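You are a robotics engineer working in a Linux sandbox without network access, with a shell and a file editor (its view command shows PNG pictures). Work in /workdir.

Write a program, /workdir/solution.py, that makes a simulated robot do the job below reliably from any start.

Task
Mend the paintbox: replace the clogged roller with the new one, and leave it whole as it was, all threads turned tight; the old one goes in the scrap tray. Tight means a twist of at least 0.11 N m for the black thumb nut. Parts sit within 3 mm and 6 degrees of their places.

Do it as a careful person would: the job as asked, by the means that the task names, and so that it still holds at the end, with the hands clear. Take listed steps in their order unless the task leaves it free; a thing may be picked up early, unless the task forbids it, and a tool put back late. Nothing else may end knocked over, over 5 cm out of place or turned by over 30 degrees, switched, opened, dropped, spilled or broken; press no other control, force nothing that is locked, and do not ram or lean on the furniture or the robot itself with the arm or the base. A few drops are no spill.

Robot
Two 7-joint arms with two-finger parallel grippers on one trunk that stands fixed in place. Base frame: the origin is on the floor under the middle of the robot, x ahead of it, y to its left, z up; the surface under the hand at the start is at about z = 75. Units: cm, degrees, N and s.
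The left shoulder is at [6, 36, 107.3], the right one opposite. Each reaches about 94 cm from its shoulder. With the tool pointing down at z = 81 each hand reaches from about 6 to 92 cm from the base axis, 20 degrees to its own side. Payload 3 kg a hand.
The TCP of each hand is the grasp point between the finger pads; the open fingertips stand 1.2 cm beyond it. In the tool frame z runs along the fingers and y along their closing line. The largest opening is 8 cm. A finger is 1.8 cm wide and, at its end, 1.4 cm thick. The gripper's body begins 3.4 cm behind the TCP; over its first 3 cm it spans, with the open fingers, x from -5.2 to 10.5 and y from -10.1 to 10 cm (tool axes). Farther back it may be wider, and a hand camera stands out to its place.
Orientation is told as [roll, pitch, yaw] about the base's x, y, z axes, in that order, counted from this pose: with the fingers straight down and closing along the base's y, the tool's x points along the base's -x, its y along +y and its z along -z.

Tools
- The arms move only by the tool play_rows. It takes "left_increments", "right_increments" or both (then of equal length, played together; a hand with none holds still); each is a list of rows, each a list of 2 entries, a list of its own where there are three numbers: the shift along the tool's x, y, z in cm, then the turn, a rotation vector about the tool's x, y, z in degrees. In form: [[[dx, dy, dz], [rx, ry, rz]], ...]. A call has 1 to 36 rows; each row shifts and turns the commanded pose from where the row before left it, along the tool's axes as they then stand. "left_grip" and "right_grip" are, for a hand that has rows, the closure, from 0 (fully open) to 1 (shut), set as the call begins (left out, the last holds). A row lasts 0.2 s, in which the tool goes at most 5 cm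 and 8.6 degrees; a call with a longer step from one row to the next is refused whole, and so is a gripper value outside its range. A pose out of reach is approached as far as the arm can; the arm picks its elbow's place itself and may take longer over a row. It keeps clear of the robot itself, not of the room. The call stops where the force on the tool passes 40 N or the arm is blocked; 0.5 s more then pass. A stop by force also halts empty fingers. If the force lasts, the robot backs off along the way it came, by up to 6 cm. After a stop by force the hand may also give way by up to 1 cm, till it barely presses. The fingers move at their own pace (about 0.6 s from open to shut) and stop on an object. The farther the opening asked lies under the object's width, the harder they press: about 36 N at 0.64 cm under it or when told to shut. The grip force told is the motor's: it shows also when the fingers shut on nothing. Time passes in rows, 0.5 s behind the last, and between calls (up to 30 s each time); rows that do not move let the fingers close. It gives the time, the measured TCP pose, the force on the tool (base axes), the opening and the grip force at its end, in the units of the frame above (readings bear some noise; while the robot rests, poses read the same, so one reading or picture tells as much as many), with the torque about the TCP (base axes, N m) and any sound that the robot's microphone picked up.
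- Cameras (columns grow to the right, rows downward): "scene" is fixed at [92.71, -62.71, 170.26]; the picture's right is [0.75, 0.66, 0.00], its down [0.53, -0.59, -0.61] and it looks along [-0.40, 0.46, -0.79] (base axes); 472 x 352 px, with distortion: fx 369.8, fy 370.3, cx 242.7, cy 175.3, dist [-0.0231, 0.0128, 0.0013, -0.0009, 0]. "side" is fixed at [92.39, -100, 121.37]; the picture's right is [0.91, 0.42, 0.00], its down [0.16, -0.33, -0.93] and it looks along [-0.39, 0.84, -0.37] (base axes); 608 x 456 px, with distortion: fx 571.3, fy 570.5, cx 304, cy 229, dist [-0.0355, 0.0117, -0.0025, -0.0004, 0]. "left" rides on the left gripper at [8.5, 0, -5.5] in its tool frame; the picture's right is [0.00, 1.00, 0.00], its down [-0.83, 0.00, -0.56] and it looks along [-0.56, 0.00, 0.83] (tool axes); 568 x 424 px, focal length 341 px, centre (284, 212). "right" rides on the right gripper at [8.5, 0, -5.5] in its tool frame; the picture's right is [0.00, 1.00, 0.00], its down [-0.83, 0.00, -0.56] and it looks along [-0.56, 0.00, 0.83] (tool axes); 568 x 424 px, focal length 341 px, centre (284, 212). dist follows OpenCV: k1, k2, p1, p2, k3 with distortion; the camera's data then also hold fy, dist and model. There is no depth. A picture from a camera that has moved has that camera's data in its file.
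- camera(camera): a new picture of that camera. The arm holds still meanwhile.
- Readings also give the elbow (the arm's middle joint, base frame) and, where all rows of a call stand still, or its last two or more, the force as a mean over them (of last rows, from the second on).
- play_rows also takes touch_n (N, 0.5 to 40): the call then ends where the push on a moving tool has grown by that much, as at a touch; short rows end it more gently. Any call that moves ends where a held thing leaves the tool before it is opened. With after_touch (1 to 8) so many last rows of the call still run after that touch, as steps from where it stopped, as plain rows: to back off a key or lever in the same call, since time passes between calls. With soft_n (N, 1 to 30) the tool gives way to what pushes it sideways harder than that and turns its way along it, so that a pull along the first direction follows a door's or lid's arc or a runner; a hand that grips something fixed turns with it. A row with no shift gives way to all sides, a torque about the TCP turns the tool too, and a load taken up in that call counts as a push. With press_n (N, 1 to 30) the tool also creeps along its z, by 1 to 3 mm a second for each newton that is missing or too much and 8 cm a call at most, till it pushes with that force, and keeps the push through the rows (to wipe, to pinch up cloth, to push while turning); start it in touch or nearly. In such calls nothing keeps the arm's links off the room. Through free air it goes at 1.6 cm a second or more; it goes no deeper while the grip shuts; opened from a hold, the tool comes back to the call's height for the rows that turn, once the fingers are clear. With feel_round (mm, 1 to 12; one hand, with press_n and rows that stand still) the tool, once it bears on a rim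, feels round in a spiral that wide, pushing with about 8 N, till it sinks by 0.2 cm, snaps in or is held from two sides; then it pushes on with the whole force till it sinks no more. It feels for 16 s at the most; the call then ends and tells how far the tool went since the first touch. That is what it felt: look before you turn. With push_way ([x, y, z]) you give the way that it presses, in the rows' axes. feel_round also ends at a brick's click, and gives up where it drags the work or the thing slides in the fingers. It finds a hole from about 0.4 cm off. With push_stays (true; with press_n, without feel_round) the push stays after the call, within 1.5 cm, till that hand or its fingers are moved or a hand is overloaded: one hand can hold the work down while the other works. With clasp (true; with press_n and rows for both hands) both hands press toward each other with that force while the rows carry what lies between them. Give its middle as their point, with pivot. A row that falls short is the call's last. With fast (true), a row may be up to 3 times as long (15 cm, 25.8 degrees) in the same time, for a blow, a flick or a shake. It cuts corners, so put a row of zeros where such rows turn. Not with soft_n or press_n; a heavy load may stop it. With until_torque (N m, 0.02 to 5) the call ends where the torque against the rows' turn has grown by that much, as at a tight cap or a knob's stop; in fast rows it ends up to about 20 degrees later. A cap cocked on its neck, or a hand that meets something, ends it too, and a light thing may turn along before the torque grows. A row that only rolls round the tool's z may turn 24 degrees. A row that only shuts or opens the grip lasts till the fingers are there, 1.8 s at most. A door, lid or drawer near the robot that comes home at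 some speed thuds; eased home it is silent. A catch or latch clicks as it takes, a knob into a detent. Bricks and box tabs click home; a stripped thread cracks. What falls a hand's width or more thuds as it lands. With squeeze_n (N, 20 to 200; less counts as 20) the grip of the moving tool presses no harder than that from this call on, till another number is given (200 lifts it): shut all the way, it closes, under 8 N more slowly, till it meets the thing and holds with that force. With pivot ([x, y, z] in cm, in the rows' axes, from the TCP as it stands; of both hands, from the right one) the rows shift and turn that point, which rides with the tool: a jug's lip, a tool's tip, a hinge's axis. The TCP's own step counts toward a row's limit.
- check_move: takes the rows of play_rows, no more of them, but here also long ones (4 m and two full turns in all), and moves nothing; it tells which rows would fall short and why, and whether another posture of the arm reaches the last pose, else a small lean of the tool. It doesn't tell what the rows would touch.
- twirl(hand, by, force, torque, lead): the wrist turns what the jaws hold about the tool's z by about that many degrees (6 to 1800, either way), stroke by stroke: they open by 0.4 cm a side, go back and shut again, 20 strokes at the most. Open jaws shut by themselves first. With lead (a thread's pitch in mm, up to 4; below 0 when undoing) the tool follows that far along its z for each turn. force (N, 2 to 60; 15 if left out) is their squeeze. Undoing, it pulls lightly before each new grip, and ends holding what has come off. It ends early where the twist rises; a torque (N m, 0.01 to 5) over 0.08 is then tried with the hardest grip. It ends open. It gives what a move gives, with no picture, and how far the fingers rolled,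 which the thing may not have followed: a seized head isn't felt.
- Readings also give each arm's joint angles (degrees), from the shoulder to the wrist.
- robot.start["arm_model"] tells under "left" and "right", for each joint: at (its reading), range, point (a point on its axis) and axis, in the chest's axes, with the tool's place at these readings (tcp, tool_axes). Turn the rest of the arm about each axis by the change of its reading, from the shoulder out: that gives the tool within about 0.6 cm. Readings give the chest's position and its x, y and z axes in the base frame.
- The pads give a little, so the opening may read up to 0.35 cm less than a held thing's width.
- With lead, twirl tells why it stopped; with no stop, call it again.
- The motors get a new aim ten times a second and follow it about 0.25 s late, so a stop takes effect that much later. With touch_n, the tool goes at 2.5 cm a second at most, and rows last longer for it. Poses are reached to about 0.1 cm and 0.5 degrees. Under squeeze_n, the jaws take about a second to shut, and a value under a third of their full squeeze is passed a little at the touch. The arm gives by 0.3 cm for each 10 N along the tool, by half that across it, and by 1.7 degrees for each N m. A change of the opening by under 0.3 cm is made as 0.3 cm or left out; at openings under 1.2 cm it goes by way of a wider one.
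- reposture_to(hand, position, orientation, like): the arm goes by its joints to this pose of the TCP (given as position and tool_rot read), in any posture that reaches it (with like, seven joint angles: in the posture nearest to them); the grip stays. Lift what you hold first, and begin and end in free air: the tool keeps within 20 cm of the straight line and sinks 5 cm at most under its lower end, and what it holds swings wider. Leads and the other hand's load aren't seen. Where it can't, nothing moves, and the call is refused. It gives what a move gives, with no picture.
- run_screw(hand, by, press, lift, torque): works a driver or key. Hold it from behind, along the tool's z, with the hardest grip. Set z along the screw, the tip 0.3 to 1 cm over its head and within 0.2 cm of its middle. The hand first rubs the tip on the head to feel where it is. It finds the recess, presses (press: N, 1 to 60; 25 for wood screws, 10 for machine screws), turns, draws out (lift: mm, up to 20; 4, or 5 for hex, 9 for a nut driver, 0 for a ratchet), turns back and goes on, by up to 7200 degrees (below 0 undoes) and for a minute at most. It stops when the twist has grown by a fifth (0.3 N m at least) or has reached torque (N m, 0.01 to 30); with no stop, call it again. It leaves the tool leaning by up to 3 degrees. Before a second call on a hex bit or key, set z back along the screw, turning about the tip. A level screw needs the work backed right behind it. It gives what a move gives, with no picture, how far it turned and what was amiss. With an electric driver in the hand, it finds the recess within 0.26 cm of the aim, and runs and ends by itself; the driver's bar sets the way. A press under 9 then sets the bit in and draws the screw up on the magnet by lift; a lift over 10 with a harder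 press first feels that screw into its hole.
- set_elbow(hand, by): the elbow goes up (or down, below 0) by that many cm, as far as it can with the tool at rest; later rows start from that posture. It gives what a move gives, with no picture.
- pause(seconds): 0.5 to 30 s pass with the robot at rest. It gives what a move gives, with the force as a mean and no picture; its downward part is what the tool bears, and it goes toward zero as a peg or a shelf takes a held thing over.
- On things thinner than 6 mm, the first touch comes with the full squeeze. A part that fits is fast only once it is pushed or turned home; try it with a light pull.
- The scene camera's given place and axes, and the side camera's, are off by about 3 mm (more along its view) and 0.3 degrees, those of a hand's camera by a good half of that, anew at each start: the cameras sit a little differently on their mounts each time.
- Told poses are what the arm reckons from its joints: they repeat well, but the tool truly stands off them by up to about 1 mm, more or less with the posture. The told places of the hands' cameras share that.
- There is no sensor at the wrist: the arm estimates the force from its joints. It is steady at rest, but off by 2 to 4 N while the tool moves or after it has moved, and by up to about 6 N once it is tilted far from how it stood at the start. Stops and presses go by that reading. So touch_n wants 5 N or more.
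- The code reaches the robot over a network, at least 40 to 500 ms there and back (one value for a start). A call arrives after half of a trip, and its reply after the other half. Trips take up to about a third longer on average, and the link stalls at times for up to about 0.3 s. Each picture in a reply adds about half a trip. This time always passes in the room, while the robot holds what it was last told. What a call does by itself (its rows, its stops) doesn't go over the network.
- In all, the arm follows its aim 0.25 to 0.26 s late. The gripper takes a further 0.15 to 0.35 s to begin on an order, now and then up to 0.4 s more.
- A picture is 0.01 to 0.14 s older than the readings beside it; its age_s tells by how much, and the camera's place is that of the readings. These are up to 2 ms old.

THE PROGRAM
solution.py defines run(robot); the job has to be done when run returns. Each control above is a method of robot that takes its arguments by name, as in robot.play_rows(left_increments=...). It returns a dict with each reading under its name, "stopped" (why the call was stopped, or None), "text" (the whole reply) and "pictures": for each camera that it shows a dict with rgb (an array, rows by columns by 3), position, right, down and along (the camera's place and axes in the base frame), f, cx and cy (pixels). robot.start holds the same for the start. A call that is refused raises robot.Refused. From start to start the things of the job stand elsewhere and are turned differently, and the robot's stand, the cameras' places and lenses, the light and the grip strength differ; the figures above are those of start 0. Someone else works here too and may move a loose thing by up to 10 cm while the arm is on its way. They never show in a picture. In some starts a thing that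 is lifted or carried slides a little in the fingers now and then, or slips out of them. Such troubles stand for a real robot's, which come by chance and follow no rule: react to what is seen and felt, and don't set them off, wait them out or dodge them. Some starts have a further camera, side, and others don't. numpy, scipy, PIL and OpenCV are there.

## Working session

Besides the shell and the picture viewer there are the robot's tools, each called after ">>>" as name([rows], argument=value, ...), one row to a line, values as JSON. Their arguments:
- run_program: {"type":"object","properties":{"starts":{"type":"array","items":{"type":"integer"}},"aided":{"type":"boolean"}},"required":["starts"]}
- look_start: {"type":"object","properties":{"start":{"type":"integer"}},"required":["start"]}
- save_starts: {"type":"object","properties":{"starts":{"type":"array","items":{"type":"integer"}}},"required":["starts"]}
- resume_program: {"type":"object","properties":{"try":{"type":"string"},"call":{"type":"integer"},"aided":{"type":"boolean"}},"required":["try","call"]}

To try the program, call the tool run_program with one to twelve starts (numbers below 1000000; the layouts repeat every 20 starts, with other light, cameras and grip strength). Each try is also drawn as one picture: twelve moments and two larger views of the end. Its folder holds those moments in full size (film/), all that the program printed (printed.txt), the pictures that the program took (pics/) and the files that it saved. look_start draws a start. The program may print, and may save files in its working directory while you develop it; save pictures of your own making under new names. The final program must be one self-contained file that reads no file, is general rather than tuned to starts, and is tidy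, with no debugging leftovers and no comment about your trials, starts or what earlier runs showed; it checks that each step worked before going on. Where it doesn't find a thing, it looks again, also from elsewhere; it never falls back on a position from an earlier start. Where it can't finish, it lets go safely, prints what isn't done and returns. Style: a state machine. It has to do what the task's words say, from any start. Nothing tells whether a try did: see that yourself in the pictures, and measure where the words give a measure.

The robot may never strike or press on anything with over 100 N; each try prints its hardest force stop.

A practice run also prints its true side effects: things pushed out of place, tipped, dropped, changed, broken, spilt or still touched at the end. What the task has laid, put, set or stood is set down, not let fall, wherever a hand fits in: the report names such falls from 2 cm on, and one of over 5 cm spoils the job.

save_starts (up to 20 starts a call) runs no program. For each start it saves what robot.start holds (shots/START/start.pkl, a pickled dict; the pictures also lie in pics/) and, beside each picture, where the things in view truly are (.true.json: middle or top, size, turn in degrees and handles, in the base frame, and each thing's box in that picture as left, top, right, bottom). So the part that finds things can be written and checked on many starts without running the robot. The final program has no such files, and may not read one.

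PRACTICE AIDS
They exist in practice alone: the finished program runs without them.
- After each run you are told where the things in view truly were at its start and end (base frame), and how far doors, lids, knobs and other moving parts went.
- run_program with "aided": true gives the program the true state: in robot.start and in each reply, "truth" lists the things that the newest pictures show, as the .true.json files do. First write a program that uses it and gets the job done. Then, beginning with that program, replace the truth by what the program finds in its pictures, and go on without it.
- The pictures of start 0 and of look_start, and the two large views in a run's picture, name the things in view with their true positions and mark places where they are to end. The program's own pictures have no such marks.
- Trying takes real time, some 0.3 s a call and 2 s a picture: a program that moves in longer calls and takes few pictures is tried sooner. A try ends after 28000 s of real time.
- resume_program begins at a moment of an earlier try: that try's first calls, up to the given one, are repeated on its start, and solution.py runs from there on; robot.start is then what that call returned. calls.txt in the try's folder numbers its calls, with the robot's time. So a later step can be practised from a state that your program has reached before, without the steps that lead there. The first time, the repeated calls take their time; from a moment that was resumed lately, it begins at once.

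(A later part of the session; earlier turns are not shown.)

```bash
cd /workdir; cat src/g_job.py
```

```text
# ---------------------------------------------------------------- the job

VANTAGES = [(50, 21), (42, 4), (46, 34), (58, 8)]
WORK_MIDDLE, WORK_REACH = (48, -5, TABLE), (28, 70)
SEARCH_Z = 97.0
SEARCH_SHIFTS = [(0, 0), (-14, 0), (0, 16), (0, -16), (14, 0), (-20, 22), (-20, -22), (10, 26), (10, -26)]
SURE, LIKELY, SEEN, FOUND, GLIMPSED = 0.74, 0.62, 0.55, 0.5, 0.4
BOX_PLAY = np.array([0, 0, 0.3, 0.3, 0.3, 0])
FAR_REACHES = (10, 10, 6, 6, 4, 3, 2, 2)
STROKES = (270, 180, 90)
TIGHT_TWIST, HARD_SQUEEZE = 0.11, 42
MOST_TROUBLES = 30

Stance = collections.namedtuple("Stance", "room way local stroke")
Plan = collections.namedtuple("Plan", "room arm joints grip stance")


class Job:
    """The state machine.  Each state is a method that returns the next one."""

    def __init__(self, robot):
        self.robot = robot
        self.arms = [Arm(robot, "left"), Arm(robot, "right")]
        self.table, self.hand = Thing("table", Shape()), Thing("hand", Shape())
        self.table.frame = np.eye(4)
        self.box, self.tray = Thing("paintbox", BODY, 90, 90), Thing("scrap tray", TRAY, 0, 45)
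        self.rest = Thing("roller rest", REST, 90, 90)
        self.leaflet, self.press = Thing("leaflet", LEAFLET, 0, 20), Thing("press", PRESS)
        self.cover = Cover("cover", COVER, pose(BODY_TOP * Z))
        self.old = Roller("clogged roller", OLD_ROLLER, pose(AXLE_Z * Z))
        self.new = Roller("new roller", NEW_ROLLER, pose(AXLE_Z * Z))
        self.nuts = [Nut(name, NUT, pose((side * STUD_X, 0, COVER_TOP + NUT_HALF)))
                     for name, side in (("first nut", -1), ("second nut", 1))]
        for part in (self.old, self.cover, *self.nuts):
            part.give_to(self.box, part.home)
        self.new.give_to(self.rest, pose(REST_AXLE_Z * Z))
        self.part = self.target = self.grip = self.stance = self.mat = self.trouble = self.lost = None
        self.heights, self.twists, self.turned = [], [], 0.0
        self.tried, self.failed_puts, self.grip_is_known = [], 0, True

    def run(self):
        state, troubles = self.survey, 0
        while state:
            try:
                log_state(self, state)  # DEBUG
                state = state()
            except (Trouble, self.robot.Refused) as trouble:
                print(f"Trouble in state {state.__name__}: {trouble}")
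                self.trouble, troubles = trouble, troubles + 1
                state = None if state == self.give_up else (
                    self.recover if troubles <= MOST_TROUBLES else self.give_up)
        undone = dict.fromkeys(f"the {part.name}" for part, _ in self.tasks())
        print("Not finished. Still to be done: " + ", ".join(undone) if undone else "The paintbox is mended.")

    # ------------------------------------------------------------ what is known

    def tasks(self):
        """The (part, where it goes) pairs that are due, in their order."""
        closing = (self.cover, *self.nuts)
        strays = [(part, self.table) for part in (self.new, *closing) if part.astray]
        scrap = [] if self.scrapped() else [(self.old, self.tray)]
        if self.new.holder is self.box:
            return strays + scrap + [(part, self.box) for part in closing if part.holder is not self.box
                                     or part in self.nuts and not part.tight]
        return (strays + [(part, self.table) for part in closing[::-1] if part.holder is self.box]
                + scrap + [(self.new, self.box)])

    def scrapped(self):
        return self.old.holder is self.table and np.abs(
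            place(inverse(self.tray.frame), self.old.frame[:3, 3])).max() < 5.5

    def low_things(self, *left_out):
        """The (shape, pose) pairs of the known things on the table."""
        holders = [thing for thing in (self.box, self.tray, self.rest) if thing.frame is not None]
        parts = [part for holder in (*holders, self.table) for part in holder.parts]
        return ([(thing.bare, thing.frame) for thing in holders if thing not in left_out]
                + [(part.shape, part.frame) for part in parts if part not in left_out])

    def planner(self, arm):
        tall = [(thing.bare, thing.frame) for thing in (self.leaflet, self.press)
                if thing.frame is not None]
        return Planner(arm.chain, tall, self.low_things(self.part))

    # ------------------------------------------------------------ moving and looking

    def travel(self, goal, **options):
        """Takes the hand to the goal; under the carrying height it goes down by feel."""
        way = self.planner(self.arm).route(self.arm.way, goal)
        if way.room < LEAST_ROOM / 2:
            raise Trouble("the arm has no free way")
        low = goal[2, 3] <= CARRY_Z - 0.3
        self.arm.move(*(way.corners[:-1] if low else way.corners), **options)
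        if low and self.arm.lower(goal, 0.5, 9) > 0.3:
            raise Trouble("the hand met something on its way down")

    def bring_in(self, arm, **options):
        """Brings an arm over the table, with the other one parked."""
        if arm is not self.arm:
            self.travel(self.arm.parked)
            self.arm = arm
        self.travel(arm.overview, **options)

    def look(self):
        """A new view; it also tells how a held part sits in the fingers."""
        view = self.arm.look()
        self.hand.frame = view.tool
        for part in self.hand.parts:
            self.check_grip()
            ranges = (0, 0, 0.5, 0, 0, 0) if part in self.nuts else (0.5, 0, 0.5, 0, 10, 0)
            fit = match(view, part.shape, part.frame, ranges, view.tool[:3, :3],
                        play=np.array([0, 0.02, 0, 0.3, 0, 0.3]))
            log_fit(self, part, fit, "in hand")  # DEBUG
            self.grip_is_known = fit.support > (GLIMPSED if part in self.nuts else SEEN)
            if self.grip_is_known:
                part.frame = fit.frame
            view.load = [(part.shape, part.frame)]
        return view

    def look_down_on(self, point, z, yaw):
        """A view of a point from this height, or None if the hand can't get there."""
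        arm, planner = self.arm, self.planner(self.arm)
        tools = [downward((*point[:2], z), yaw + turn) @ pose((z - CARRY_Z) / 3 * X) for turn in (0, 180)]
        tools.sort(key=lambda tool: abs(arm.chain.off_middle(tool)))
        way = roomiest(planner.route(arm.way, tool) for tool in tools)
        if way.room < LEAST_ROOM:
            return None
        arm.move(*way.corners)
        return self.look()

    @property
    def gripping(self):
        return any(abs(self.arm.opening - width) < 0.25 for width in self.part.WIDTHS)

    def check_grip(self):
        if not self.gripping:
            raise Lost(self.part)

    def sight(self, thing, view, reach=1.2):
        """Finds the box or a lying part again, near to where it was.  A fit that isn't sure has
        to hold against a wider search."""
        if thing is self.box:
            guess, yaw, play, others = thing.levelled, 6, BOX_PLAY, self.low_things(thing, *thing.parts)
        else:
            guess, yaw, play, others = thing.frame, thing.yaw_play, 0.0, self.low_things(thing)
        fit = match(view, thing.shape, guess, (reach, reach, 0, 0, 0, yaw), others=others, play=play)
        log_fit(self, thing, fit, "sight")  # DEBUG
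        if fit.support < SURE:
            wide = match(view, thing.shape, guess, (5, 5, 0, 0, 0, 2 * yaw), others=others, play=play)
            log_fit(self, thing, wide, "wide")  # DEBUG
            fit = wide if wide.support > SURE and wide.merit > fit.merit else fit
        if fit.support < SEEN or fit.colour < 0.03 or apart(fit.frame, guess) > 2 * reach:
            raise Lost(thing)
        thing.frame = fit.frame

    def gauge_box(self, views):
        """The box's pose from the edges of its body and nuts; the cover and the roller have play."""
        nuts = [nut for nut in self.nuts if nut.holder is self.box]
        shape, others = self.box.shape_with(nuts), self.low_things(self.box, *nuts)
        frame = refine(views, shape, self.box.frame, BOX_PLAY + (0.3, 0.3, 0, 0, 0, 2),
                       others=others, reaches=(3, 2, 2))
        log_gauge(self, views, shape, others, frame)  # DEBUG
        if min(Fit(view, shape, frame, others).support for view in views) < FOUND:
            raise Lost(self.box)
        self.box.frame = frame

    def line_up(self, thing, tool_pose):
        """Brings the hand just over its work, by a look from above and one from close by.
        The box is first seen with the hand turned across it, unless the roller could fall in so."""
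        arm, planner = self.arm, self.planner(self.arm)
        self.tried.append(tool_pose())
        hover = shifted(tool_pose(), self.part.HOVER * Z)
        above = at_height(hover, max(CARRY_Z, hover[2, 3] + 1.5))
        if thing is self.box and self.part is not self.new:
            asides = sorted((rolled(above, angle) for angle in (90, -90)),
                            key=lambda tool: abs(arm.chain.off_middle(tool)))
            asides += [above @ pose(7 * side * Y) for side in (1, -1)] + [above]
            best = roomiest(planner.route(planner.route(arm.way, aside), hover)._replace(tool=aside)
                            for aside in asides)
            above = above if best is NO_WAY else best.tool
        self.travel(above)
        first = self.look()
        self.sight(thing, first)
        self.travel(shifted(tool_pose(), self.part.HOVER * Z))
        second = self.look()
        self.sight(thing, second, 0.5)
        if thing is self.box:
            self.gauge_box([first, second])

    # ------------------------------------------------------------ planning

    def promise(self, tool):
        """The most room that a tool pose can count for: little where it has failed more than once,
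        or where the fingers have to go close by something to get round a part that is astray."""
        tries = sum(apart(tool, other) < 1 and np.linalg.norm(rotation_vector(inverse(other) @ tool)) < 12
                    for other in self.tried)
        rooms = [LEAST_ROOM + 9 / 4 ** tries]
        if self.part.astray:
            finger = FINGER_POINTS + self.part.OPENING / 2 * Y
            points = place(tool, np.vstack([finger, finger * (1, -1, 1)]))
            rooms += [1.3 + 4 * shape.distance(place(inverse(frame), points)).min()
                      for shape, frame in self.low_things(self.part)]
        return min(rooms)

    def best_stance(self, planner, way, holder, choices, grip):
        """The roomiest way for the hand to work on the part at one of its local poses in a holder;
        the choices come in groups, the better ones first."""
        strokes = (0,)
        if self.part in self.nuts and (holder is self.box or not self.part.astray):
            strokes = STROKES if holder is self.box else (90,)
        way, into_tool = Way(99.0, way.joints, way.tool, []), inverse(grip)

        def stances():
            for group, stroke in itertools.product(choices, strokes):
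                tools = [(holder.frame @ local @ into_tool, local) for local in group]
                for tool, local in sorted(tools, key=lambda item: abs(planner.chain.off_middle(item[0]))):
                    visit = planner.visit(way, tool, stroke)
                    yield Stance(min(visit.room, self.promise(tool)), visit, local, stroke)
        return roomiest(stances())

    def pick_stance(self, planner, way, grip):
        part = self.part
        choices = [part.alike()]
        if part in (self.old, self.new) and part.holder is not self.box:
            choices.append([part.local @ pose(turn=lean * Y) for lean in (-18, 18)])
        return self.best_stance(planner, way, part.holder, choices, grip)

    def put_stance(self, planner, way, grip):
        part = self.part
        if self.target is self.table:
            choices = self.mat.frames_for(part, grip, self.box.frame[:3, 3], planner.chain.shoulder)
        elif self.target is self.tray:
            choices = [[pose(TRAY_FLOOR * Z) @ spin @ part.lying(grip) for spin in spins(45)]]
        elif part in self.nuts:
            choices = [[part.home @ spin for spin in spins(30)]]
        else:
            choices = [[part.home @ spin] for spin in spins(360 if part is self.cover else 180)]
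        return self.best_stance(planner, way, self.target, choices, grip)

    def plans(self):
        """Ways to take the part and bring it to its target, those of the arm at work first."""
        grips = self.part.grips()[:1 if self.part in self.nuts and self.part.holder is self.box else None]
        for arm in sorted(self.arms, key=lambda arm: arm is not self.arm):
            planner = self.planner(arm)
            for joints, grip in itertools.product(arm.postures, grips):
                pick = put = self.pick_stance(planner, Way(99.0, joints, arm.overview, []), grip)
                if pick.room >= LEAST_ROOM / 2 and not self.part.holder is self.target is self.box:
                    put = self.put_stance(planner, pick.way, grip)
                yield Plan(min(pick.room, put.room), arm, joints, grip, pick)

    # ------------------------------------------------------------ states: finding things

    def survey(self):
        """Both hands look over the table from high up, from further places while a thing is missing."""
        for arm in self.arms:
            arm.move(at_height(arm.aim, HIGH_Z), arm.parked)
        merits = {self.box: FOUND, self.rest: 0.35, self.tray: 0.67, self.leaflet: FOUND, self.press: FOUND}
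        for x, y in VANTAGES:
            missing = [thing for thing in merits if thing.frame is None]
            for arm in self.arms if missing else ():
                arm.move(downward((x, y * arm.side, HIGH_Z), 0, 20))
                view = arm.look()
                arm.move(arm.parked)
                for thing in missing:
                    resting = upright(WORK_MIDDLE, thing.yaw)
                    for fit in find(view, thing.shape, resting, WORK_REACH, thing.yaw_range)[:1]:
                        log_fit(self, thing, fit, "survey")  # DEBUG
                        if fit.merit > merits[thing]:
                            merits[thing], thing.frame = fit.merit, fit.frame
        for thing in (self.box, self.rest, self.tray):
            if thing.frame is None:
                print(f"The {thing.name} wasn't found.")
                return None
        return self.choose

    def choose(self):
        """Takes the next task, with a new look over the table."""
        if not self.tasks():
            return self.finish
        (self.part, self.target), self.failed_puts = self.tasks()[0], 0
        if self.target is self.tray and not self.look_for(self.tray):
            raise Lost(self.tray)
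        self.bring_in(self.arm)
        self.mat = BareMat(self.look(), self.low_things())
        return self.plan

    def plan(self):
        """Picks the arm, its posture and its grip for the task."""
< truncated lines 291-404 >
...    off[:2] = 0
        if np.linalg.norm(off) > 0.08:
            arm.move(shifted(arm.aim, off))
        arm.shut(squeeze)
        self.check_grip()
        arm.roll(angle, sink)
        self.turned += abs(angle)

    def unscrew(self):
        """One stroke that turns the nut up its stud, until it rises no more."""
        nut, arm = self.part, self.arm
        height, nut.tight = self.nut_height(), False
        self.heights.append((self.turned, height))
        earlier = [height for turned, height in self.heights if turned <= self.turned - 450]
        log_text(f"turned {self.turned:.0f} height {height:.3f}")  # DEBUG
        if earlier and height - earlier[-1] < 0.05:
            if height < nut.THREAD - 0.15:
                raise Trouble(f"the {nut.name} doesn't turn")
            self.stroke(-45, nut.SQUEEZE, 0)
            return self.lift
        angle, squeeze = (self.stance.stroke, nut.SQUEEZE) if self.turned else (25, HARD_SQUEEZE)
        self.stroke(-angle, squeeze, -np.clip(nut.THREAD - height, 0, angle / 360 * nut.PITCH))
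        arm.open(nut.OPENING)
        arm.roll(angle)
        return self.unscrew

    def screw(self):
        """One light stroke that runs the nut down its stud, until the fingers slip on the seated nut."""
        nut, arm = self.part, self.arm
        height = self.nut_height()
        self.heights.append((self.turned, height))
        log_text(f"turned {self.turned:.0f} height {height:.3f}")  # DEBUG
        to_go = min(nut.THREAD, self.heights[0][1] + 0.1) - self.turned / 360 * nut.PITCH
        if height < nut.SEATED and to_go < -0.02:
            return self.tighten
        earlier = [height for turned, height in self.heights if turned <= self.turned - 700]
        if earlier and height > max(nut.SEATED, earlier[-1] - 0.05):
            nut.astray = True
            raise Trouble(f"the {nut.name} doesn't go down its stud")
        angle = self.stance.stroke
        self.stroke(angle, nut.SQUEEZE, np.clip(height, 0, angle / 360 * nut.PITCH))
        arm.open(nut.OPENING)
        arm.roll(-angle)
        return self.screw

    def tighten(self):
        """One hard stroke, and the twist that the nut then holds against the fingers."""
        nut, arm = self.part, self.arm
        start = arm.aim
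        self.stroke(46, HARD_SQUEEZE, 0)
        loaded = arm.twist()
        arm.open(nut.OPENING)
        self.twists.append(loaded - arm.twist())
        arm.roll(wrap(yaw_of(arm.aim) - yaw_of(start)))
        height = self.nut_height()
        log_text(f"height {height:.3f} twist {self.twists[-1]:.2f} loaded {loaded:.2f}")  # DEBUG
        nut.tight = height < nut.SEATED and len(self.twists) > 1 and np.mean(self.twists[-3:]) >= TIGHT_TWIST
        if not nut.tight and len(self.twists) >= 8:
            raise Trouble(f"the {nut.name} doesn't get tight")
        return self.release if nut.tight else self.tighten

    # ------------------------------------------------------------ states: putting a part

    def carry(self):
        """Brings the held part over its target, or to the table for a new grip if that keeps failing."""
        part, arm = self.part, self.arm
        if self.failed_puts > 1:
            self.target = self.table
        self.stance = self.put_stance(self.planner(arm), arm.way, part.local)
        if self.stance.room < LEAST_ROOM / 2:
            raise Trouble(f"the hand has no room to put the {part.name} down")
        if self.target is not self.box:
            self.mat.occupy(part.shape, self.target.frame @ self.stance.local)
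            self.travel(shifted(self.put_pose(), part.HOVER * Z))
            self.look()
            return self.set_down
        self.line_up(self.box, self.put_pose)
        if not self.grip_is_known:
            raise Trouble(f"the {part.name} has slid in the fingers")
        return self.set_on_stud if part in self.nuts else self.set_down

    def put_pose(self):
        return self.target.frame @ self.stance.local @ inverse(self.part.local)

    def touch_down(self, goal, start):
        """Lowers the part from this high over the goal till it bears; tells how far above the goal."""
        self.arm.move(shifted(goal, start * Z))
        log_pose(self, goal, "over")  # DEBUG
        above = self.arm.lower(goal, 0.12, 6, beyond=0.5)
        log_pose(self, goal, "down")  # DEBUG
        self.check_grip()
        return above

    def set_down(self):
        part = self.part
        above = self.touch_down(self.put_pose(), part.HOVER - 0.3)
        if above > (0.3 if self.grip_is_known and not part.astray else 0.9):
            raise Trouble(f"the {part.name} met something {above:.1f} cm too high")
        if self.target is not self.box:
            top = self.target.frame @ self.stance.local @ inverse(part.lying(part.local))
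            part.give_to(self.table, top @ part.lying(part.local, released=True))
        elif above > -0.35:
            part.give_to(self.box, self.stance.local)
        else:
            raise Lost(self.box)
        part.astray = part.righting = bool(part.frame[2, 2] < 0.5)
        return self.release

    def set_on_stud(self):
        """Sets the nut on the thread's start; where it bears on the stud's end, the hand feels round."""
        nut, arm = self.part, self.arm
        goal = shifted(self.put_pose(), nut.THREAD * Z)
        if 0.2 < self.touch_down(goal, 0.9) < 0.75:
            arm.feel_for_hole()
            log_pose(self, goal, "felt")  # DEBUG
            self.check_grip()
        above = arm.tool[2, 3] - goal[2, 3]
        if above > 0.25:
            raise Trouble(f"the {nut.name} didn't go onto its stud")
        if above < -0.35:
            self.sight(self.box, self.look(), 0.5)
        nut.give_to(self.box, shifted(self.stance.local, nut.THREAD / 2 * Z))
        nut.tight = False
        self.box.frame = shifted(self.box.frame, (arm.tool - goal)[:3, 3] * (0.5, 0.5, 0))
        arm.open(nut.OPENING)
        return self.begin_turning if self.nut_height() > nut.THREAD / 2 else self.take_back

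    def take_back(self):
        """Takes back a nut that has slid down over the thread: it is upside down."""
        self.stroke(0, Nut.SQUEEZE, 0)
        self.grip, self.target, self.part.astray = Nut.GRIP @ pose(turn=180 * Y), self.table, True
        return self.lift

    def release(self):
        """Lets go, rises, and checks that the part lies where it should."""
        part, arm = self.part, self.arm
        arm.open(part.OPENING)
        arm.move(shifted(arm.aim, (part.HOVER + 0.7) * Z), step=0.7)
        view = self.look()
        if self.target is self.box:
            self.sight(self.box, view, 0.5)
            self.gauge_box([view])
            self.check_seat(part, view)
        else:
            self.sight(part, view)
        if self.target is self.tray and not self.look_for(self.tray):
            raise Lost(self.tray)
        self.tried = []
        return self.choose

    def check_seat(self, part, view):
        seat = self.box.frame @ part.home
        fit = match(view, part.shape, seat, (0.3, 0.3, 0.3, 0, 0, 0), others=self.low_things(part),
                    play=np.array([0, 0, 0, 2, 2, part.yaw_play]))
        log_fit(self, part, fit, "seated")  # DEBUG
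        if fit.support < SEEN or not part.sits(fit.frame, seat):
            raise Lost(part)
        if part is self.cover:
            local = inverse(self.box.frame) @ fit.frame
            part.local = upright((*local[:2, 3], BODY_TOP), yaw_of(local))

    # ------------------------------------------------------------ states: trouble and the end

    def recover(self):
        """Gets the hand clear of the work; what has gone from its place is then looked for."""
        part, arm = self.part, self.arm
        if isinstance(self.trouble, Lost):
            self.lost = self.trouble.thing
        if part in self.hand.parts:
            arm.play([arm.aim] * 3)
            if not self.gripping:
                self.hand.frame, self.lost, part.astray = arm.tool, part, True
                part.give_to(self.table, part.frame)
        if part and not self.hand.parts:
            arm.open(part.OPENING)
        arm.move(at_height(arm.aim, max(arm.aim[2, 3], CARRY_Z + 1)), step=1)
        if self.lost:
            return self.search
        self.failed_puts += 1
        arm.postures = arm.postures[1:] + arm.postures[:1]
        return self.carry if self.hand.parts else self.choose

    def search(self):
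        """Looks for what is lost; unless a part is held, the other hand helps."""
        found = self.look_for(self.lost)
        if not found and not self.hand.parts:
            self.bring_in(next(arm for arm in self.arms if arm is not self.arm))
            found = self.look_for(self.lost)
        if not found:
            print(f"The {self.lost.name} wasn't found.")
            return self.give_up
        self.lost = None
        return self.carry if self.hand.parts else self.choose

    def views_round(self, last):
        """Views from above a thing's last pose and then from all round it, each with its middle."""
        for shift, yaw in itertools.product(SEARCH_SHIFTS, (0, 90)):
            middle = shifted(last, (*shift, 0))
            view = self.look_down_on(middle[:3, 3], SEARCH_Z, yaw)
            if view:
                yield view, middle

    def look_for(self, thing):
        """Looks for a thing till it is sure of it; tells whether it was found."""
        if isinstance(thing, Thing):
            return any(self.locate(thing, view) for view, _ in self.views_round(thing.frame))
        most, best = LIKELY, None
        for support, frame in self.sightings(thing):
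            if support > most:
                most, best = support, frame
            if most > SURE:
                break
        if best is not None:
            self.settle(thing, best)
        return best is not None

    def locate(self, thing, view):
        """Finds a thing round about its last place; tells whether it is in the view."""
        fits = [match(view, thing.shape, thing.levelled, (1.2, 1.2, 0, 0, 0, 6)),
                *find(view, thing.shape, thing.levelled, (14, 14), thing.yaw_range)]
        fit = max(fits, key=lambda fit: fit.merit - 0.02 * max(apart(fit.frame, thing.frame) - 12, 0))
        log_fit(self, thing, fit, "locate")  # DEBUG
        if fit.merit > FOUND:
            thing.frame = fit.frame
        return fit.merit > FOUND

    def sightings(self, part):
        """What a close look shows at each spot where a view from above hints at the part."""
        spots, last = [], part.frame
        for view, middle in self.views_round(last):
            if part.holder in (self.box, self.rest):
                self.locate(part.holder, view)
            fits = [fit for fit in self.candidates(part, view, middle, 20) if fit.merit > 0.25]
            fits.sort(key=lambda fit: 0.01 * apart(fit.frame, last) - fit.merit)
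            for fit in fits[:5]: log_fit(self, part, fit, "far")  # DEBUG
            for spot in distinct(spots + [fit.frame for fit in fits], 3)[len(spots):][:2]:
                spots.append(spot)
                yield self.inspect(part, spot)

    def seats(self, part):
        return [(self.box, part.home)] + ([(self.rest, pose(REST_AXLE_Z * Z))] if part is self.new else [])

    def is_twin(self, part, frame):
        """Whether the pose is that of the other nut or the other roller."""
        return any(type(other) is type(part) and other is not part and apart(frame, other.frame) < 1.5
                   for other in (self.old, self.new, *self.nuts))

    def candidates(self, part, view, spot, reach):
        """The part's fits on its seats, on the table near a spot and, for a nut, on the cover."""
        others = self.low_things(part)
        tops = [(upright((*spot[:2, 3], TABLE), yaw_of(part.frame)), reach)]
        if part in self.nuts:
            tops.append((shifted(self.box.levelled, COVER_TOP * Z), 8))
        fits = [fit for (top, reach), (lying, yaw_range) in itertools.product(tops, part.LYING)
                for fit in find(view, part.shape, top @ lying, (reach, reach), yaw_range, others)]
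        for holder, local in self.seats(part):
            seat = holder.frame @ local
            fits.append(match(view, part.shape, seat, part.ASKEW, seat[:3, :3], others))
        return sorted((fit for fit in fits if not self.is_twin(part, fit.frame)), key=lambda fit: -fit.merit)

    def inspect(self, part, spot):
        """Looks closely at a spot from three sides.  Gives the mean support for the part's best
        pose there, which two views must show, and that pose."""
        z, others = max(CARRY_Z + 1, spot[2, 3] + 7), self.low_things(part)
        views = [view for view in (self.look_down_on(spot[:3, 3], z, yaw) for yaw in (0, 60, 120)) if view]
        found = [(0.0, spot)]
        for view in views:
            for frame in (fit.frame for fit in self.candidates(part, view, spot, 0)[:2]):
                for group in ([view], views):
                    frame = refine(group, part.shape, frame, part.ASKEW, frame[:3, :3], others, FAR_REACHES)
                fits = [fit for fit in (Fit(each, part.shape, frame, others) for each in views) if fit.shown]
                if fits: log_fit(self, part, fits[0], "close " + str([round(fit.support, 2) for fit in fits]))  # DEBUG
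                if len(fits) > 1 and max(fit.colour for fit in fits) > 0.15 and not self.is_twin(part, frame):
                    found.append((np.mean([fit.support for fit in fits]), frame))
        return max(found, key=lambda item: item[0])

    def settle(self, part, frame):
        """Notes that a part has turned up at this pose: in a seat, or astray."""
        part.give_to(self.table, frame)
        part.astray, part.righting = True, False
        for holder, seat in self.seats(part):
            local = inverse(holder.frame) @ frame
            seat = shifted(seat, np.clip(local[2, 3] - seat[2, 3], 0, part.THREAD) * Z)
            if part.sits(local, seat):
                part.give_to(holder, seat)
                part.astray = False
        log_text(f"settled {part.name} in {part.holder.name} {_r(frame[:3, 3])} axis {_r(frame[:3, :3] @ part.AXIS)} astray {part.astray}")  # DEBUG

    def finish(self):
        self.travel(self.arm.parked)

    def give_up(self):
        """Sets down what the hand holds, lets go and gets clear."""
        arm = self.arm
        if self.hand.parts:
            self.target = self.table
            self.stance = self.put_stance(self.planner(arm), arm.way, self.part.local)
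            if self.stance.room > 0:
                arm.move(*self.planner(arm).route(arm.way, at_height(self.put_pose(), CARRY_Z)).corners)
            arm.lower(at_height(arm.aim, TABLE + 1.3), 0.3, 8)
        if self.part:
            arm.open(self.part.OPENING)
        arm.move(at_height(arm.aim, max(arm.aim[2, 3], CARRY_Z + 4)), step=1)
        return None


def run(robot):
    Job(robot).run()
```

```bash
cd /workdir; sed -n 286,410p src/g_job.py; cat src/z_debug.py
```

```text
        self.mat = BareMat(self.look(), self.low_things())
        return self.plan

    def plan(self):
        """Picks the arm, its posture and its grip for the task."""
        plan = roomiest(self.plans())
        if plan.room < LEAST_ROOM / 2:
            raise Trouble(f"neither arm has room to move the {self.part.name}")
        log_plan(self, plan)  # DEBUG
        self.bring_in(plan.arm, opening=self.part.OPENING)
        self.arm.take_posture(plan.joints)
        if not self.arm.calibrated:
            return self.calibrate
        self.grip, self.stance, self.part.local = plan.grip, plan.stance, plan.stance.local
        return self.approach

    def calibrate(self):
        """Finds how the camera truly sits on the hand, by rolling the hand over the box."""
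        arm, planner = self.arm, self.planner(self.arm)
        middles = sorted((downward(at_height(self.box.frame, CARRY_Z + 0.5)[:3, 3], yaw)
                          for yaw in range(0, 360, 30)), key=lambda tool: abs(arm.chain.off_middle(tool)))
        stance = roomiest(Stance(planner.visit(arm.way, middle, stroke).room, None, middle, stroke)
                          for stroke in STROKES for middle in middles)
        if stance.room < LEAST_ROOM:
            raise Trouble("the hand has no room over the paintbox")
        self.travel(stance.local)
        views, frames = [], []
        for share in (-1 / 2, 1 / 3, 1 / 3, 1 / 3):
            arm.roll(share * stance.stroke)
            views.append(self.look())
            self.sight(self.box, views[-1])
            frames.append(self.box.frame)
        arm.roll(-stance.stroke / 2)
        if max(apart(frame, frames[0]) for frame in frames) > 1.2:
            raise Lost(self.box)
        arm.mount, self.box.frame = calibrate(views, self.box.shape, frames, ())
        arm.calibrated = True
        log_calibration(self, views)  # DEBUG
        return self.plan

    # ------------------------------------------------------------ states: taking a part

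    def approach(self):
        """Brings the open fingers down round the part."""
        part, arm = self.part, self.arm

        def tool_pose():
            return part.frame @ inverse(self.grip)
        self.line_up(self.box if part.holder is self.box else part, tool_pose)
        arm.move(shifted(tool_pose(), (part.HOVER - 0.2) * Z))
        if abs(arm.lower(tool_pose(), 0.5, 8)) > 0.25:
            raise Trouble(f"the fingers met something beside the {part.name}")
        log_pose(self, tool_pose(), "at part")  # DEBUG
        return self.begin_turning if part in self.nuts and part.holder is self.box else self.grasp

    def grasp(self):
        """Shuts the fingers.  A nut is gripped twice, crosswise, which centres it on the hand."""
        part, arm = self.part, self.arm
        crosswise = part in self.nuts and not part.astray
        if crosswise:
            arm.roll(-45)
            arm.shut(part.SQUEEZE)
            self.check_grip()
            centred = self.look().tool
            arm.open(part.OPENING)
            arm.roll(90)
        arm.shut(part.SQUEEZE)
        self.check_grip()
        if crosswise:
            self.grip = shifted(self.grip, X * (inverse(self.look().tool) @ centred)[0, 3])
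        return self.lift

    def lift(self):
        part, arm = self.part, self.arm
        self.hand.frame = arm.tool
        part.give_to(self.hand, self.grip)
        arm.move(shifted(arm.aim, part.HOVER * Z), step=0.4)
        arm.move(at_height(arm.aim, max(arm.aim[2, 3], CARRY_Z)), step=2)
        self.look()
        return self.carry

    # ------------------------------------------------------------ states: turning a nut

    def begin_turning(self):
        """Rolls the open fingers back for the longest stroke that the arm has room for as it stands."""
        arm, planner = self.arm, self.planner(self.arm)
        strokes = [stroke for stroke in STROKES if stroke <= self.stance.stroke
                   and planner.visit(arm.way, arm.aim, stroke).room > LEAST_ROOM]
        if not strokes:
            raise Trouble(f"the hand has no room to turn the {self.part.name}")
        log_text(f"stroke {self.stance.stroke} -> {strokes[0]}")  # DEBUG
        self.stance = self.stance._replace(stroke=strokes[0])
        self.heights, self.twists, self.turned = [], [], 0.0
        down = self.target is self.box
        arm.roll(self.stance.stroke / 2 * (-1 if down else 1))
        return self.screw if down else self.unscrew

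    def nut_height(self):
        """How far the nut between the fingers stands above its seat, by a new look at it and the box."""
        nut, view = self.part, self.look()
        shape = self.box.shape_with([part for part in self.box.parts if part is not nut])
        fit = match(view, shape, self.box.frame, (0.4, 0.4, 0, 0, 0, 2), others=[(NUT, nut.frame)])
        log_text(f"box moved {_r((fit.frame - self.box.frame)[:3, 3])} {yaw_of(fit.frame) - yaw_of(self.box.frame):.1f} s{fit.support:.2f} tool-stud {_r((view.tool - fit.frame @ nut.local)[:3, 3])}")  # DEBUG
        if fit.support < GLIMPSED:
            raise Lost(self.box)
        self.box.frame = fit.frame
        fit = match(view, NUT, nut.frame, (0, 0.2, 0.3, 0, 0, 0), view.tool[:3, :3], self.low_things(nut))
        log_fit(self, nut, fit, "height")  # DEBUG
        if fit.support < GLIMPSED:
            raise Lost(nut)
        nut.local = at_height(nut.local, (inverse(self.box.frame) @ fit.frame)[2, 3])
        return nut.local[2, 3] - nut.home[2, 3]

    def stroke(self, angle, squeeze, sink):
        """Follows the nut to where it was last seen, grips it and turns it."""
        arm = self.arm
        off = (self.part.frame @ inverse(Nut.GRIP) - arm.aim)[:3, 3]
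        if np.linalg.norm(off[:2]) < 0.2:
            off[:2] = 0
        if np.linalg.norm(off) > 0.08:
            arm.move(shifted(arm.aim, off))
        arm.shut(squeeze)
        self.check_grip()
        arm.roll(angle, sink)
        self.turned += abs(angle)


# debugging aids (left out of the final build)
import time as _time
_TRUTH = {}
import builtins as _b
def _p(*a):
    if _TRUTH.get("offline"): return _b.print(*a)
    with open("log.txt", "a") as f: _b.print(*a, file=f)
def print(*a, **k):
    if not _TRUTH.get("offline"): _p("##", *a)
    _b.print(*a, **k)
_NAMES = {"paintbox": "paintbox", "scrap tray": "scrap tray", "roller rest": "roller rest", "cover": "roller cover",
          "first nut": "black thumb nut", "second nut": "black thumb nut", "clogged roller": "clogged roller", "new roller": "new roller",
          "leaflet": "leaflet", "press": "rivet press ram"}
_COUNT = [0]
def _r(v, n=2): return np.round(np.asarray(v, float), n).tolist()
def log_text(text): _p("    " + text)
def log_call(arm, rows, options):
    r = arm.reading
    extra = " | ".join(l for l in r["text"].split("\n") if not l.startswith(("left_", "right_", "chest", "time", "head pan", "stops so far")) and "allow" not in l)
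    if extra and "as much as was asked" not in extra: _p("    !!", r["time"], extra[:300])
def log_posture(arm, joints): _p("    posture", arm.hand, _r(joints, 0), "->", _r(arm.read("joint angles"), 0), arm.reading["stopped"])
def log_look(arm, view, reply):
    _TRUTH["now"] = reply.get("truth") or []
    _COUNT[0] += 1
    import pickle, os
    ok, png = cv2.imencode(".png", reply["pictures"][arm.hand]["rgb"])
    with open("view_%03d.pkl" % _COUNT[0], "wb") as f:
        pickle.dump(dict(png=png, f=view.focus, centre=view.centre, tool=view.tool, mount=view.mount, opening=arm.opening, tint=view.tint, truth=_TRUTH["now"], hand=arm.hand), f)
def log_state(job, state):
    again, _TRUTH["state"] = _TRUTH.get("state") == state.__name__, state.__name__
    if state.__name__ in ("choose", "lift", "carry"): _save(job, state.__name__)
    if not again:
        _p("%.0f %s %s %s" % (max(a.reading["time"] for a in job.arms), state.__name__.upper(), job.part.name if job.part else "", job.arm.hand))
def _truth(thing, frame):
    found = [t for t in _TRUTH.get("now", []) if t["name"] == _NAMES.get(thing.name) and "centre" in t]
    if not found: return ""
    t = min(found, key=lambda t: np.linalg.norm(np.array(t["centre"][:2]) - frame[:2, 3]))
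    return "T%s %s/%s" % (t["centre"], t.get("yaw"), t.get("tilt"))
def log_fit(job, thing, fit, what):
    extra = ""
    if what == "in hand":
        local = inverse(job.hand.frame) @ fit.frame
        extra = "grip %s %s" % (_r(local[:3, 3], 3), _r(rotation_vector(local @ inverse(job.grip)), 1))
    if what == "seated":
        off = inverse(job.box.frame @ thing.home) @ fit.frame
        extra = "off %s %s" % (_r(off[:3, 3]), _r(rotation_vector(off), 1))
    if what[:3] in ("far", "clo"): extra = "axis %s" % _r(fit.frame[:3, :3] @ thing.AXIS)
    _p("    v%d %s %s %s yaw %.1f s%.2f c%.2f v%.2f m%.2f %s %s" % (_COUNT[0], what, thing.name, _r(fit.frame[:3, 3]), yaw_of(fit.frame), fit.support, fit.colour, fit.shown, fit.merit, extra, _truth(thing, fit.frame)))
def log_gauge(job, views, shape, others, B):
    _p("    v%d gauge %s yaw %.2f tilt %s moved %s sup %s %s" % (_COUNT[0], _r(B[:3, 3], 3), yaw_of(B), _r(B[:2, 2] * 57.3), _r((B - job.box.frame)[:3, 3], 3), [round(Fit(v, shape, B, others).support, 2) for v in views], _truth(job.box, B)))
def log_plan(job, plan): _p("    plan", plan.arm.hand, "room %.1f" % plan.room, "joints", _r(plan.joints, 0), "stroke", plan.stance.stroke, "cpu %.0f" % _time.process_time())
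def log_calibration(job, views):
    arm = job.arm
    _p("    mount", _r((arm.mount - TOLD_MOUNT)[:3, 3]), _r(rotation_vector(arm.mount @ inverse(TOLD_MOUNT))), "box", _r(job.box.frame[:3, 3]),
          [_r((refine([v], job.box.shape, job.box.frame, np.array([1, 1, .2, 0, 0, 2])) - job.box.frame)[:3, 3]) for v in views], _truth(job.box, job.box.frame))
def log_pose(job, goal, what):
    arm = job.arm
    _p("    %s err %s %s F %s open %.2f" % (what, _r((arm.tool - goal)[:3, 3]), _r(rotation_vector(arm.tool @ inverse(goal)), 1), _r(arm.read("force"), 1), arm.opening), "J", _r(arm.joints, 0))
def log_torque(job, what):
    arm = job.arm
    _TRUTH["tq"] = _TRUTH.get("tq", "") + " %s T%.2f G%.0f Fz%.1f" % (what, arm.read("ft_torque")[2], arm.read("grasp_force"), arm.read("force")[2])
    if what == "opened": _p("   ", _TRUTH.pop("tq"))
def _plain(v):
    if isinstance(v, np.ndarray): return v.tolist()
    if isinstance(v, dict): return {k: _plain(x) for k, x in v.items() if k not in ("rgb", "truth")}
    if isinstance(v, (list, tuple)): return [_plain(x) for x in v]
    return v.item() if isinstance(v, np.generic) else v
def _save(job, name):
    import json
    t = max(a.reading["time"] for a in job.arms)
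    start = _TRUTH.setdefault("start", _plain({k: v for k, v in job.robot.start.items() if k != "text"}))
    d = dict(start=start, time=t, arm=job.arm.hand, things={x.name: x.frame for x in (job.box, job.tray, job.rest, job.leaflet, job.press, job.hand)},
             parts={p.name: [p.holder.name, p.local, p.astray, getattr(p, "tight", True)] for p in (job.old, job.new, job.cover, *job.nuts)},
             arms={a.hand: [a.aim, a.mount, a.tint, a.calibrated, a.offsets] for a in job.arms},
             part=job.part and job.part.name, target=job.target and job.target.name, grip=job.grip)
    json.dump(_plain(d), open("state_%04d_%s.json" % (t, name), "w"))
def _restore(robot, d):
    class Fake: start = d["start"]
    job = Job(Fake); job.robot = robot; _TRUTH["start"] = d["start"]
    things = {x.name: x for x in (job.box, job.tray, job.rest, job.leaflet, job.press, job.hand, job.table)}
    parts = {p.name: p for p in (job.old, job.new, job.cover, *job.nuts)}
    for name, frame in d["things"].items(): things[name].frame = None if frame is None else np.array(frame)
    for name, (holder, local, astray, tight) in d["parts"].items():
        parts[name].give_to(things[holder], np.array(local)); parts[name].astray, parts[name].tight = astray, tight
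    for a in job.arms:
        aim, mount, a.tint, a.calibrated, offsets = d["arms"][a.hand]
        a.robot, a.reading, a.aim, a.mount, a.offsets = robot, robot.start, np.array(aim), np.array(mount), [np.array(o) for o in offsets]
        if a.hand == d["arm"]: job.arm = a
    job.part, job.target, job.grip = parts.get(d["part"]), things.get(d["target"]), d["grip"] and np.array(d["grip"])
    return job
```

```bash
cd /workdir; cat src/e_arm.py; cat tmp/drop2.py tmp/sc.py tmp/res.py tmp/ed.py tmp/sum.sh tmp/tr.sh
```

```text
# ---------------------------------------------------------------- the arms

class Trouble(Exception):
    """A step didn't work."""


class Lost(Trouble):
    """A thing isn't where it was last seen."""

    def __init__(self, thing):
        super().__init__(f"the {thing.name} isn't where it was")
        self.thing = thing


TOLD_MOUNT = pose((8.5, 0, -5.5), -34.25 * Y) @ pose(turn=90 * Z)


def camera_pose(picture):
    left, _, right = np.linalg.svd(np.transpose([picture[axis] for axis in ("right", "down", "along")]))
    frame = pose(picture["position"])
    frame[:3, :3] = left @ right
    return frame


class Arm:
    """One arm with its gripper and camera.  It keeps track of its aim, the commanded pose.
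    A picture tells the tool's pose more finely than the readings, whose offset it also gives."""
    MOST_ROWS, FULL_OPENING = 36, 8.0
    ELBOW_SWINGS = (0, 10, 20, -10)

    def __init__(self, robot, hand):
        self.robot, self.hand, self.reading = robot, hand, robot.start
        self.side = 1 if hand == "left" else -1
        self.chain = Chain(robot.start, hand)
        self.aim = camera_pose(robot.start["pictures"][hand]) @ inverse(TOLD_MOUNT)
        self.offsets = [self.aim[:3, 3] - self.read("position")]
        self.mount, self.tint, self.calibrated = TOLD_MOUNT, None, False
        self.parked = downward((33, 45 * self.side, HIGH_Z), 0)
        self.overview = downward((50, 5 * self.side, 117), 0, 20)
        postures = (self.chain.solve(self.overview, self.joints, swing) for swing in self.ELBOW_SWINGS)
        self.postures = [Chain.unwound(joints) for joints in postures if joints is not None]

    def read(self, name):
        return np.array(self.reading[f"{self.hand}_{name}"], float)

    @property
    def tool(self):
        roll, pitch, yaw = self.read("tool_rot")
        position = self.read("position") + np.mean(self.offsets[-8:], axis=0)
        return downward(position, yaw, pitch) @ pose(turn=-roll * X)

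    @property
    def joints(self):
        return self.read("joint angles")

    @property
    def opening(self):
        return float(self.read("opening"))

    @property
    def way(self):
        return Way(99.0, self.joints, self.aim, [])

    def play(self, poses, opening=None, **options):
        """Takes the tool through the poses; tells whether a touch ended the move."""
        if opening is not None:
            options[f"{self.hand}_grip"] = 1 - opening / self.FULL_OPENING
        for first in range(0, len(poses), self.MOST_ROWS):
            rows = []
            for goal in poses[first:first + self.MOST_ROWS]:
                step = inverse(self.aim) @ goal
                shift, turn = step[:3, 3].round(2), rotation_vector(step).round(1)
                self.aim = self.aim @ pose(shift, turn)
                rows.append([shift.tolist(), turn.tolist()])
            self.reading = self.robot.play_rows(**{f"{self.hand}_increments": rows}, **options)
            stopped = self.reading["stopped"]
            touched = bool(stopped) and "as much as was asked" in stopped
            log_call(self, rows, options)  # DEBUG
            if touched:
                self.aim = at_height(self.aim, self.tool[2, 3])
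            error = inverse(self.aim) @ self.tool
            if np.linalg.norm(error[:3, 3]) > 0.4 or np.linalg.norm(rotation_vector(error)) > 2.5:
                self.aim = self.tool
            if touched:
                return True
            if stopped:
                raise Trouble(stopped)
        return False

    def move(self, *corners, step=3.5, **options):
        poses = []
        for corner in corners:
            poses += self.chain.between(poses[-1] if poses else self.aim, corner, step, 8.0)
        return self.play(poses or [self.aim], **options)

    def roll(self, angle, sink=0.0, rests=0, **options):
        """Rolls the tool about its z, which turns a nut down for an angle above zero."""
        count = math.ceil(abs(angle) / 23)
        shares = [k / count for k in range(1, count + 1)] + [1.0] * rests
        return self.play([self.aim @ pose(sink * k * Z, angle * k * Z) for k in shares], **options)

    def open(self, opening):
        self.play([self.aim], opening)

    def shut(self, squeeze):
        self.play([self.aim], 0.0, squeeze_n=squeeze)

    def twist(self):
        """The mean torque about the vertical over some small rolls; one reading is too rough."""
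        readings = []
        for _ in range(8):
            self.roll(2.5)
            readings.append(self.read("ft_torque")[2])
        return np.mean(readings)

    def lower(self, goal, step, touch, beyond=0.0):
        """Goes gently down to the goal and so far beyond it, or till it touches; tells how far
        above the goal it is.  An early touch may be the arm's own noise, so it is tried again."""
        for firmness in (touch, touch + 3):
            touched = self.move(shifted(goal, -beyond * Z), step=step, touch_n=firmness)
            if not touched or self.tool[2, 3] < goal[2, 3] + 0.2:
                break
        return self.tool[2, 3] - goal[2, 3]

    def feel_for_hole(self):
        still = {f"{self.hand}_increments": [[[0, 0, 0], [0, 0, 0]]] * 3}
        self.reading = self.robot.play_rows(**still, press_n=6, feel_round=3)
        self.aim = self.tool
        log_call(self, [], {})  # DEBUG

    def take_posture(self, joints):
        """Swings the elbow to where it is at these joint angles, with the tool at the same pose."""
        if np.abs(joints - self.joints).max() > 6:
            self.reading = self.robot.reposture_to(
                hand=self.hand, position=self.read("position").tolist(),
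                orientation=self.read("tool_rot").tolist(), like=joints.round(1).tolist())
            self.aim = self.tool
            log_posture(self, joints)  # DEBUG

    def look(self):
        self.play([self.aim])
        reply = self.robot.camera(camera=self.hand)
        picture = reply["pictures"][self.hand]
        self.aim = camera_pose(picture) @ inverse(TOLD_MOUNT)
        self.offsets.append(self.aim[:3, 3] - self.read("position"))
        view = View(picture, self.aim, self.mount, self.opening, self.tint)
        self.tint = view.tint
        log_look(self, view, reply)  # DEBUG
        return view

def scenario(robot, name, drops, force=None):
    job = _restore(robot, _STATE); job.survey = job.choose
    part = {p.name: p for p in (job.old, job.new, job.cover, *job.nuts)}[name]
    job.tasks = lambda: [(part, job.table)] if drops or part.astray or part.holder is job.box else []
    plain, grips = job.carry, part.grips
    if force: part.grips = lambda: force(part, grips())
    def carry():
        if not drops or part.astray or job.was_astray: return plain()
        x, y, z, yaw = drops.pop(0); arm = job.arm
        goals = [job.box.frame @ upright((x, y, z), yaw + t) @ inverse(part.local) for t in (0, 180)]
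        job.travel(min(goals, key=lambda g: abs(arm.chain.off_middle(g))))
        print("DROP", x, y, z, yaw)
        arm.open(part.OPENING + 0.6); arm.move(shifted(arm.aim, 1.5 * Z)); arm.shut(20)
        raise Trouble("the held thing left the tool")
    job.was_astray = False
    job.carry = carry
    settle = job.settle
    def settled(p, frame):
        settle(p, frame); print("SETTLED", _r((inverse(job.box.frame) @ frame)[:3, 3]), _r(rotation_vector(inverse(job.box.frame) @ frame), 0), p.astray)
    job.settle = settled
    job.run()

def run(robot):
    scenario(robot, "cover", [(8, 0, 7.55, 0), (0, 0, 7.55, 90), (0, 7.5, 7.55, 10), (-5, 2, 7.55, 40), (-10, 1, 7.55, 20), (0, 1.5, 7.55, 5), (0, 4.5, 7.55, 0)])

def run(robot):
    job = _restore(robot, _STATE)
    job.survey = job.choose
    job.run()
def sub(f,a,b,n=1):
    s=open(f).read(); assert s.count(a)>=1,(f,a); assert n==0 or s.count(a)==n,(f,a,s.count(a)); open(f,'w').write(s.replace(a,b))
A='src/a_geometry.py'; B='src/b_shapes.py'; V='src/c_vision.py'; C='src/d_chain.py'; E='src/e_arm.py'; T='src/f_things.py'; G='src/g_job.py'; D='src/z_debug.py'
#!/bin/bash
# sum.sh RUN : troubles, weak sights, twists
for d in runs/$1_start*; do echo "== $d"; f=$d/log.txt
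grep -e "^## " -e "!!" -e "settled" -e " wide " -e "felt" $f | cut -c1-170
echo "twists: $(grep -e ' twist ' -e RELEASE $f | awk '/twist/{printf "%s(%s) ", $4, $2; t=1} /RELEASE/{if(t)printf "| "; t=0}')"
echo "min sight box $(grep 'sight paintbox' $f | grep -o ' s0\.[0-9]*' | sort | head -3 | tr -d '\n') parts $(grep ' sight ' $f | grep -v paintbox | grep -o ' s0\.[0-9]*' | sort | head -3| tr -d '\n') hand $(grep 'in hand' $f | grep -o ' s0\.[0-9]*' | sort | head -3| tr -d '\n') height $(grep 'v[0-9]* height' $f | grep -o ' s0\.[0-9]*' | sort | head -3| tr -d '\n') boxh $(grep 'box moved' $f | grep -o ' s0\.[0-9]*' | sort | head -2| tr -d '\n') seated $(grep ' seated ' $f | grep -o ' s0\.[0-9]*' | sort | head -2| tr -d '\n') gauge $(grep -o 'sup \[.*\] ' $f | grep -o '0\.[0-9]*' | sort | head -2 | tr '\n' ' ') tray $(grep 'locate scrap' $f | grep -o ' m0\.[0-9]*' | tr -d '\n')"
done
#!/bin/bash
# tr.sh RUN from to : log lines without the stroke noise
grep -n "" runs/$1/log.txt | sed -n "$2,$3p" | grep -v -e "box moved" -e " height " -e "posture " -e " far " | cut -c1-${W:-175}
```

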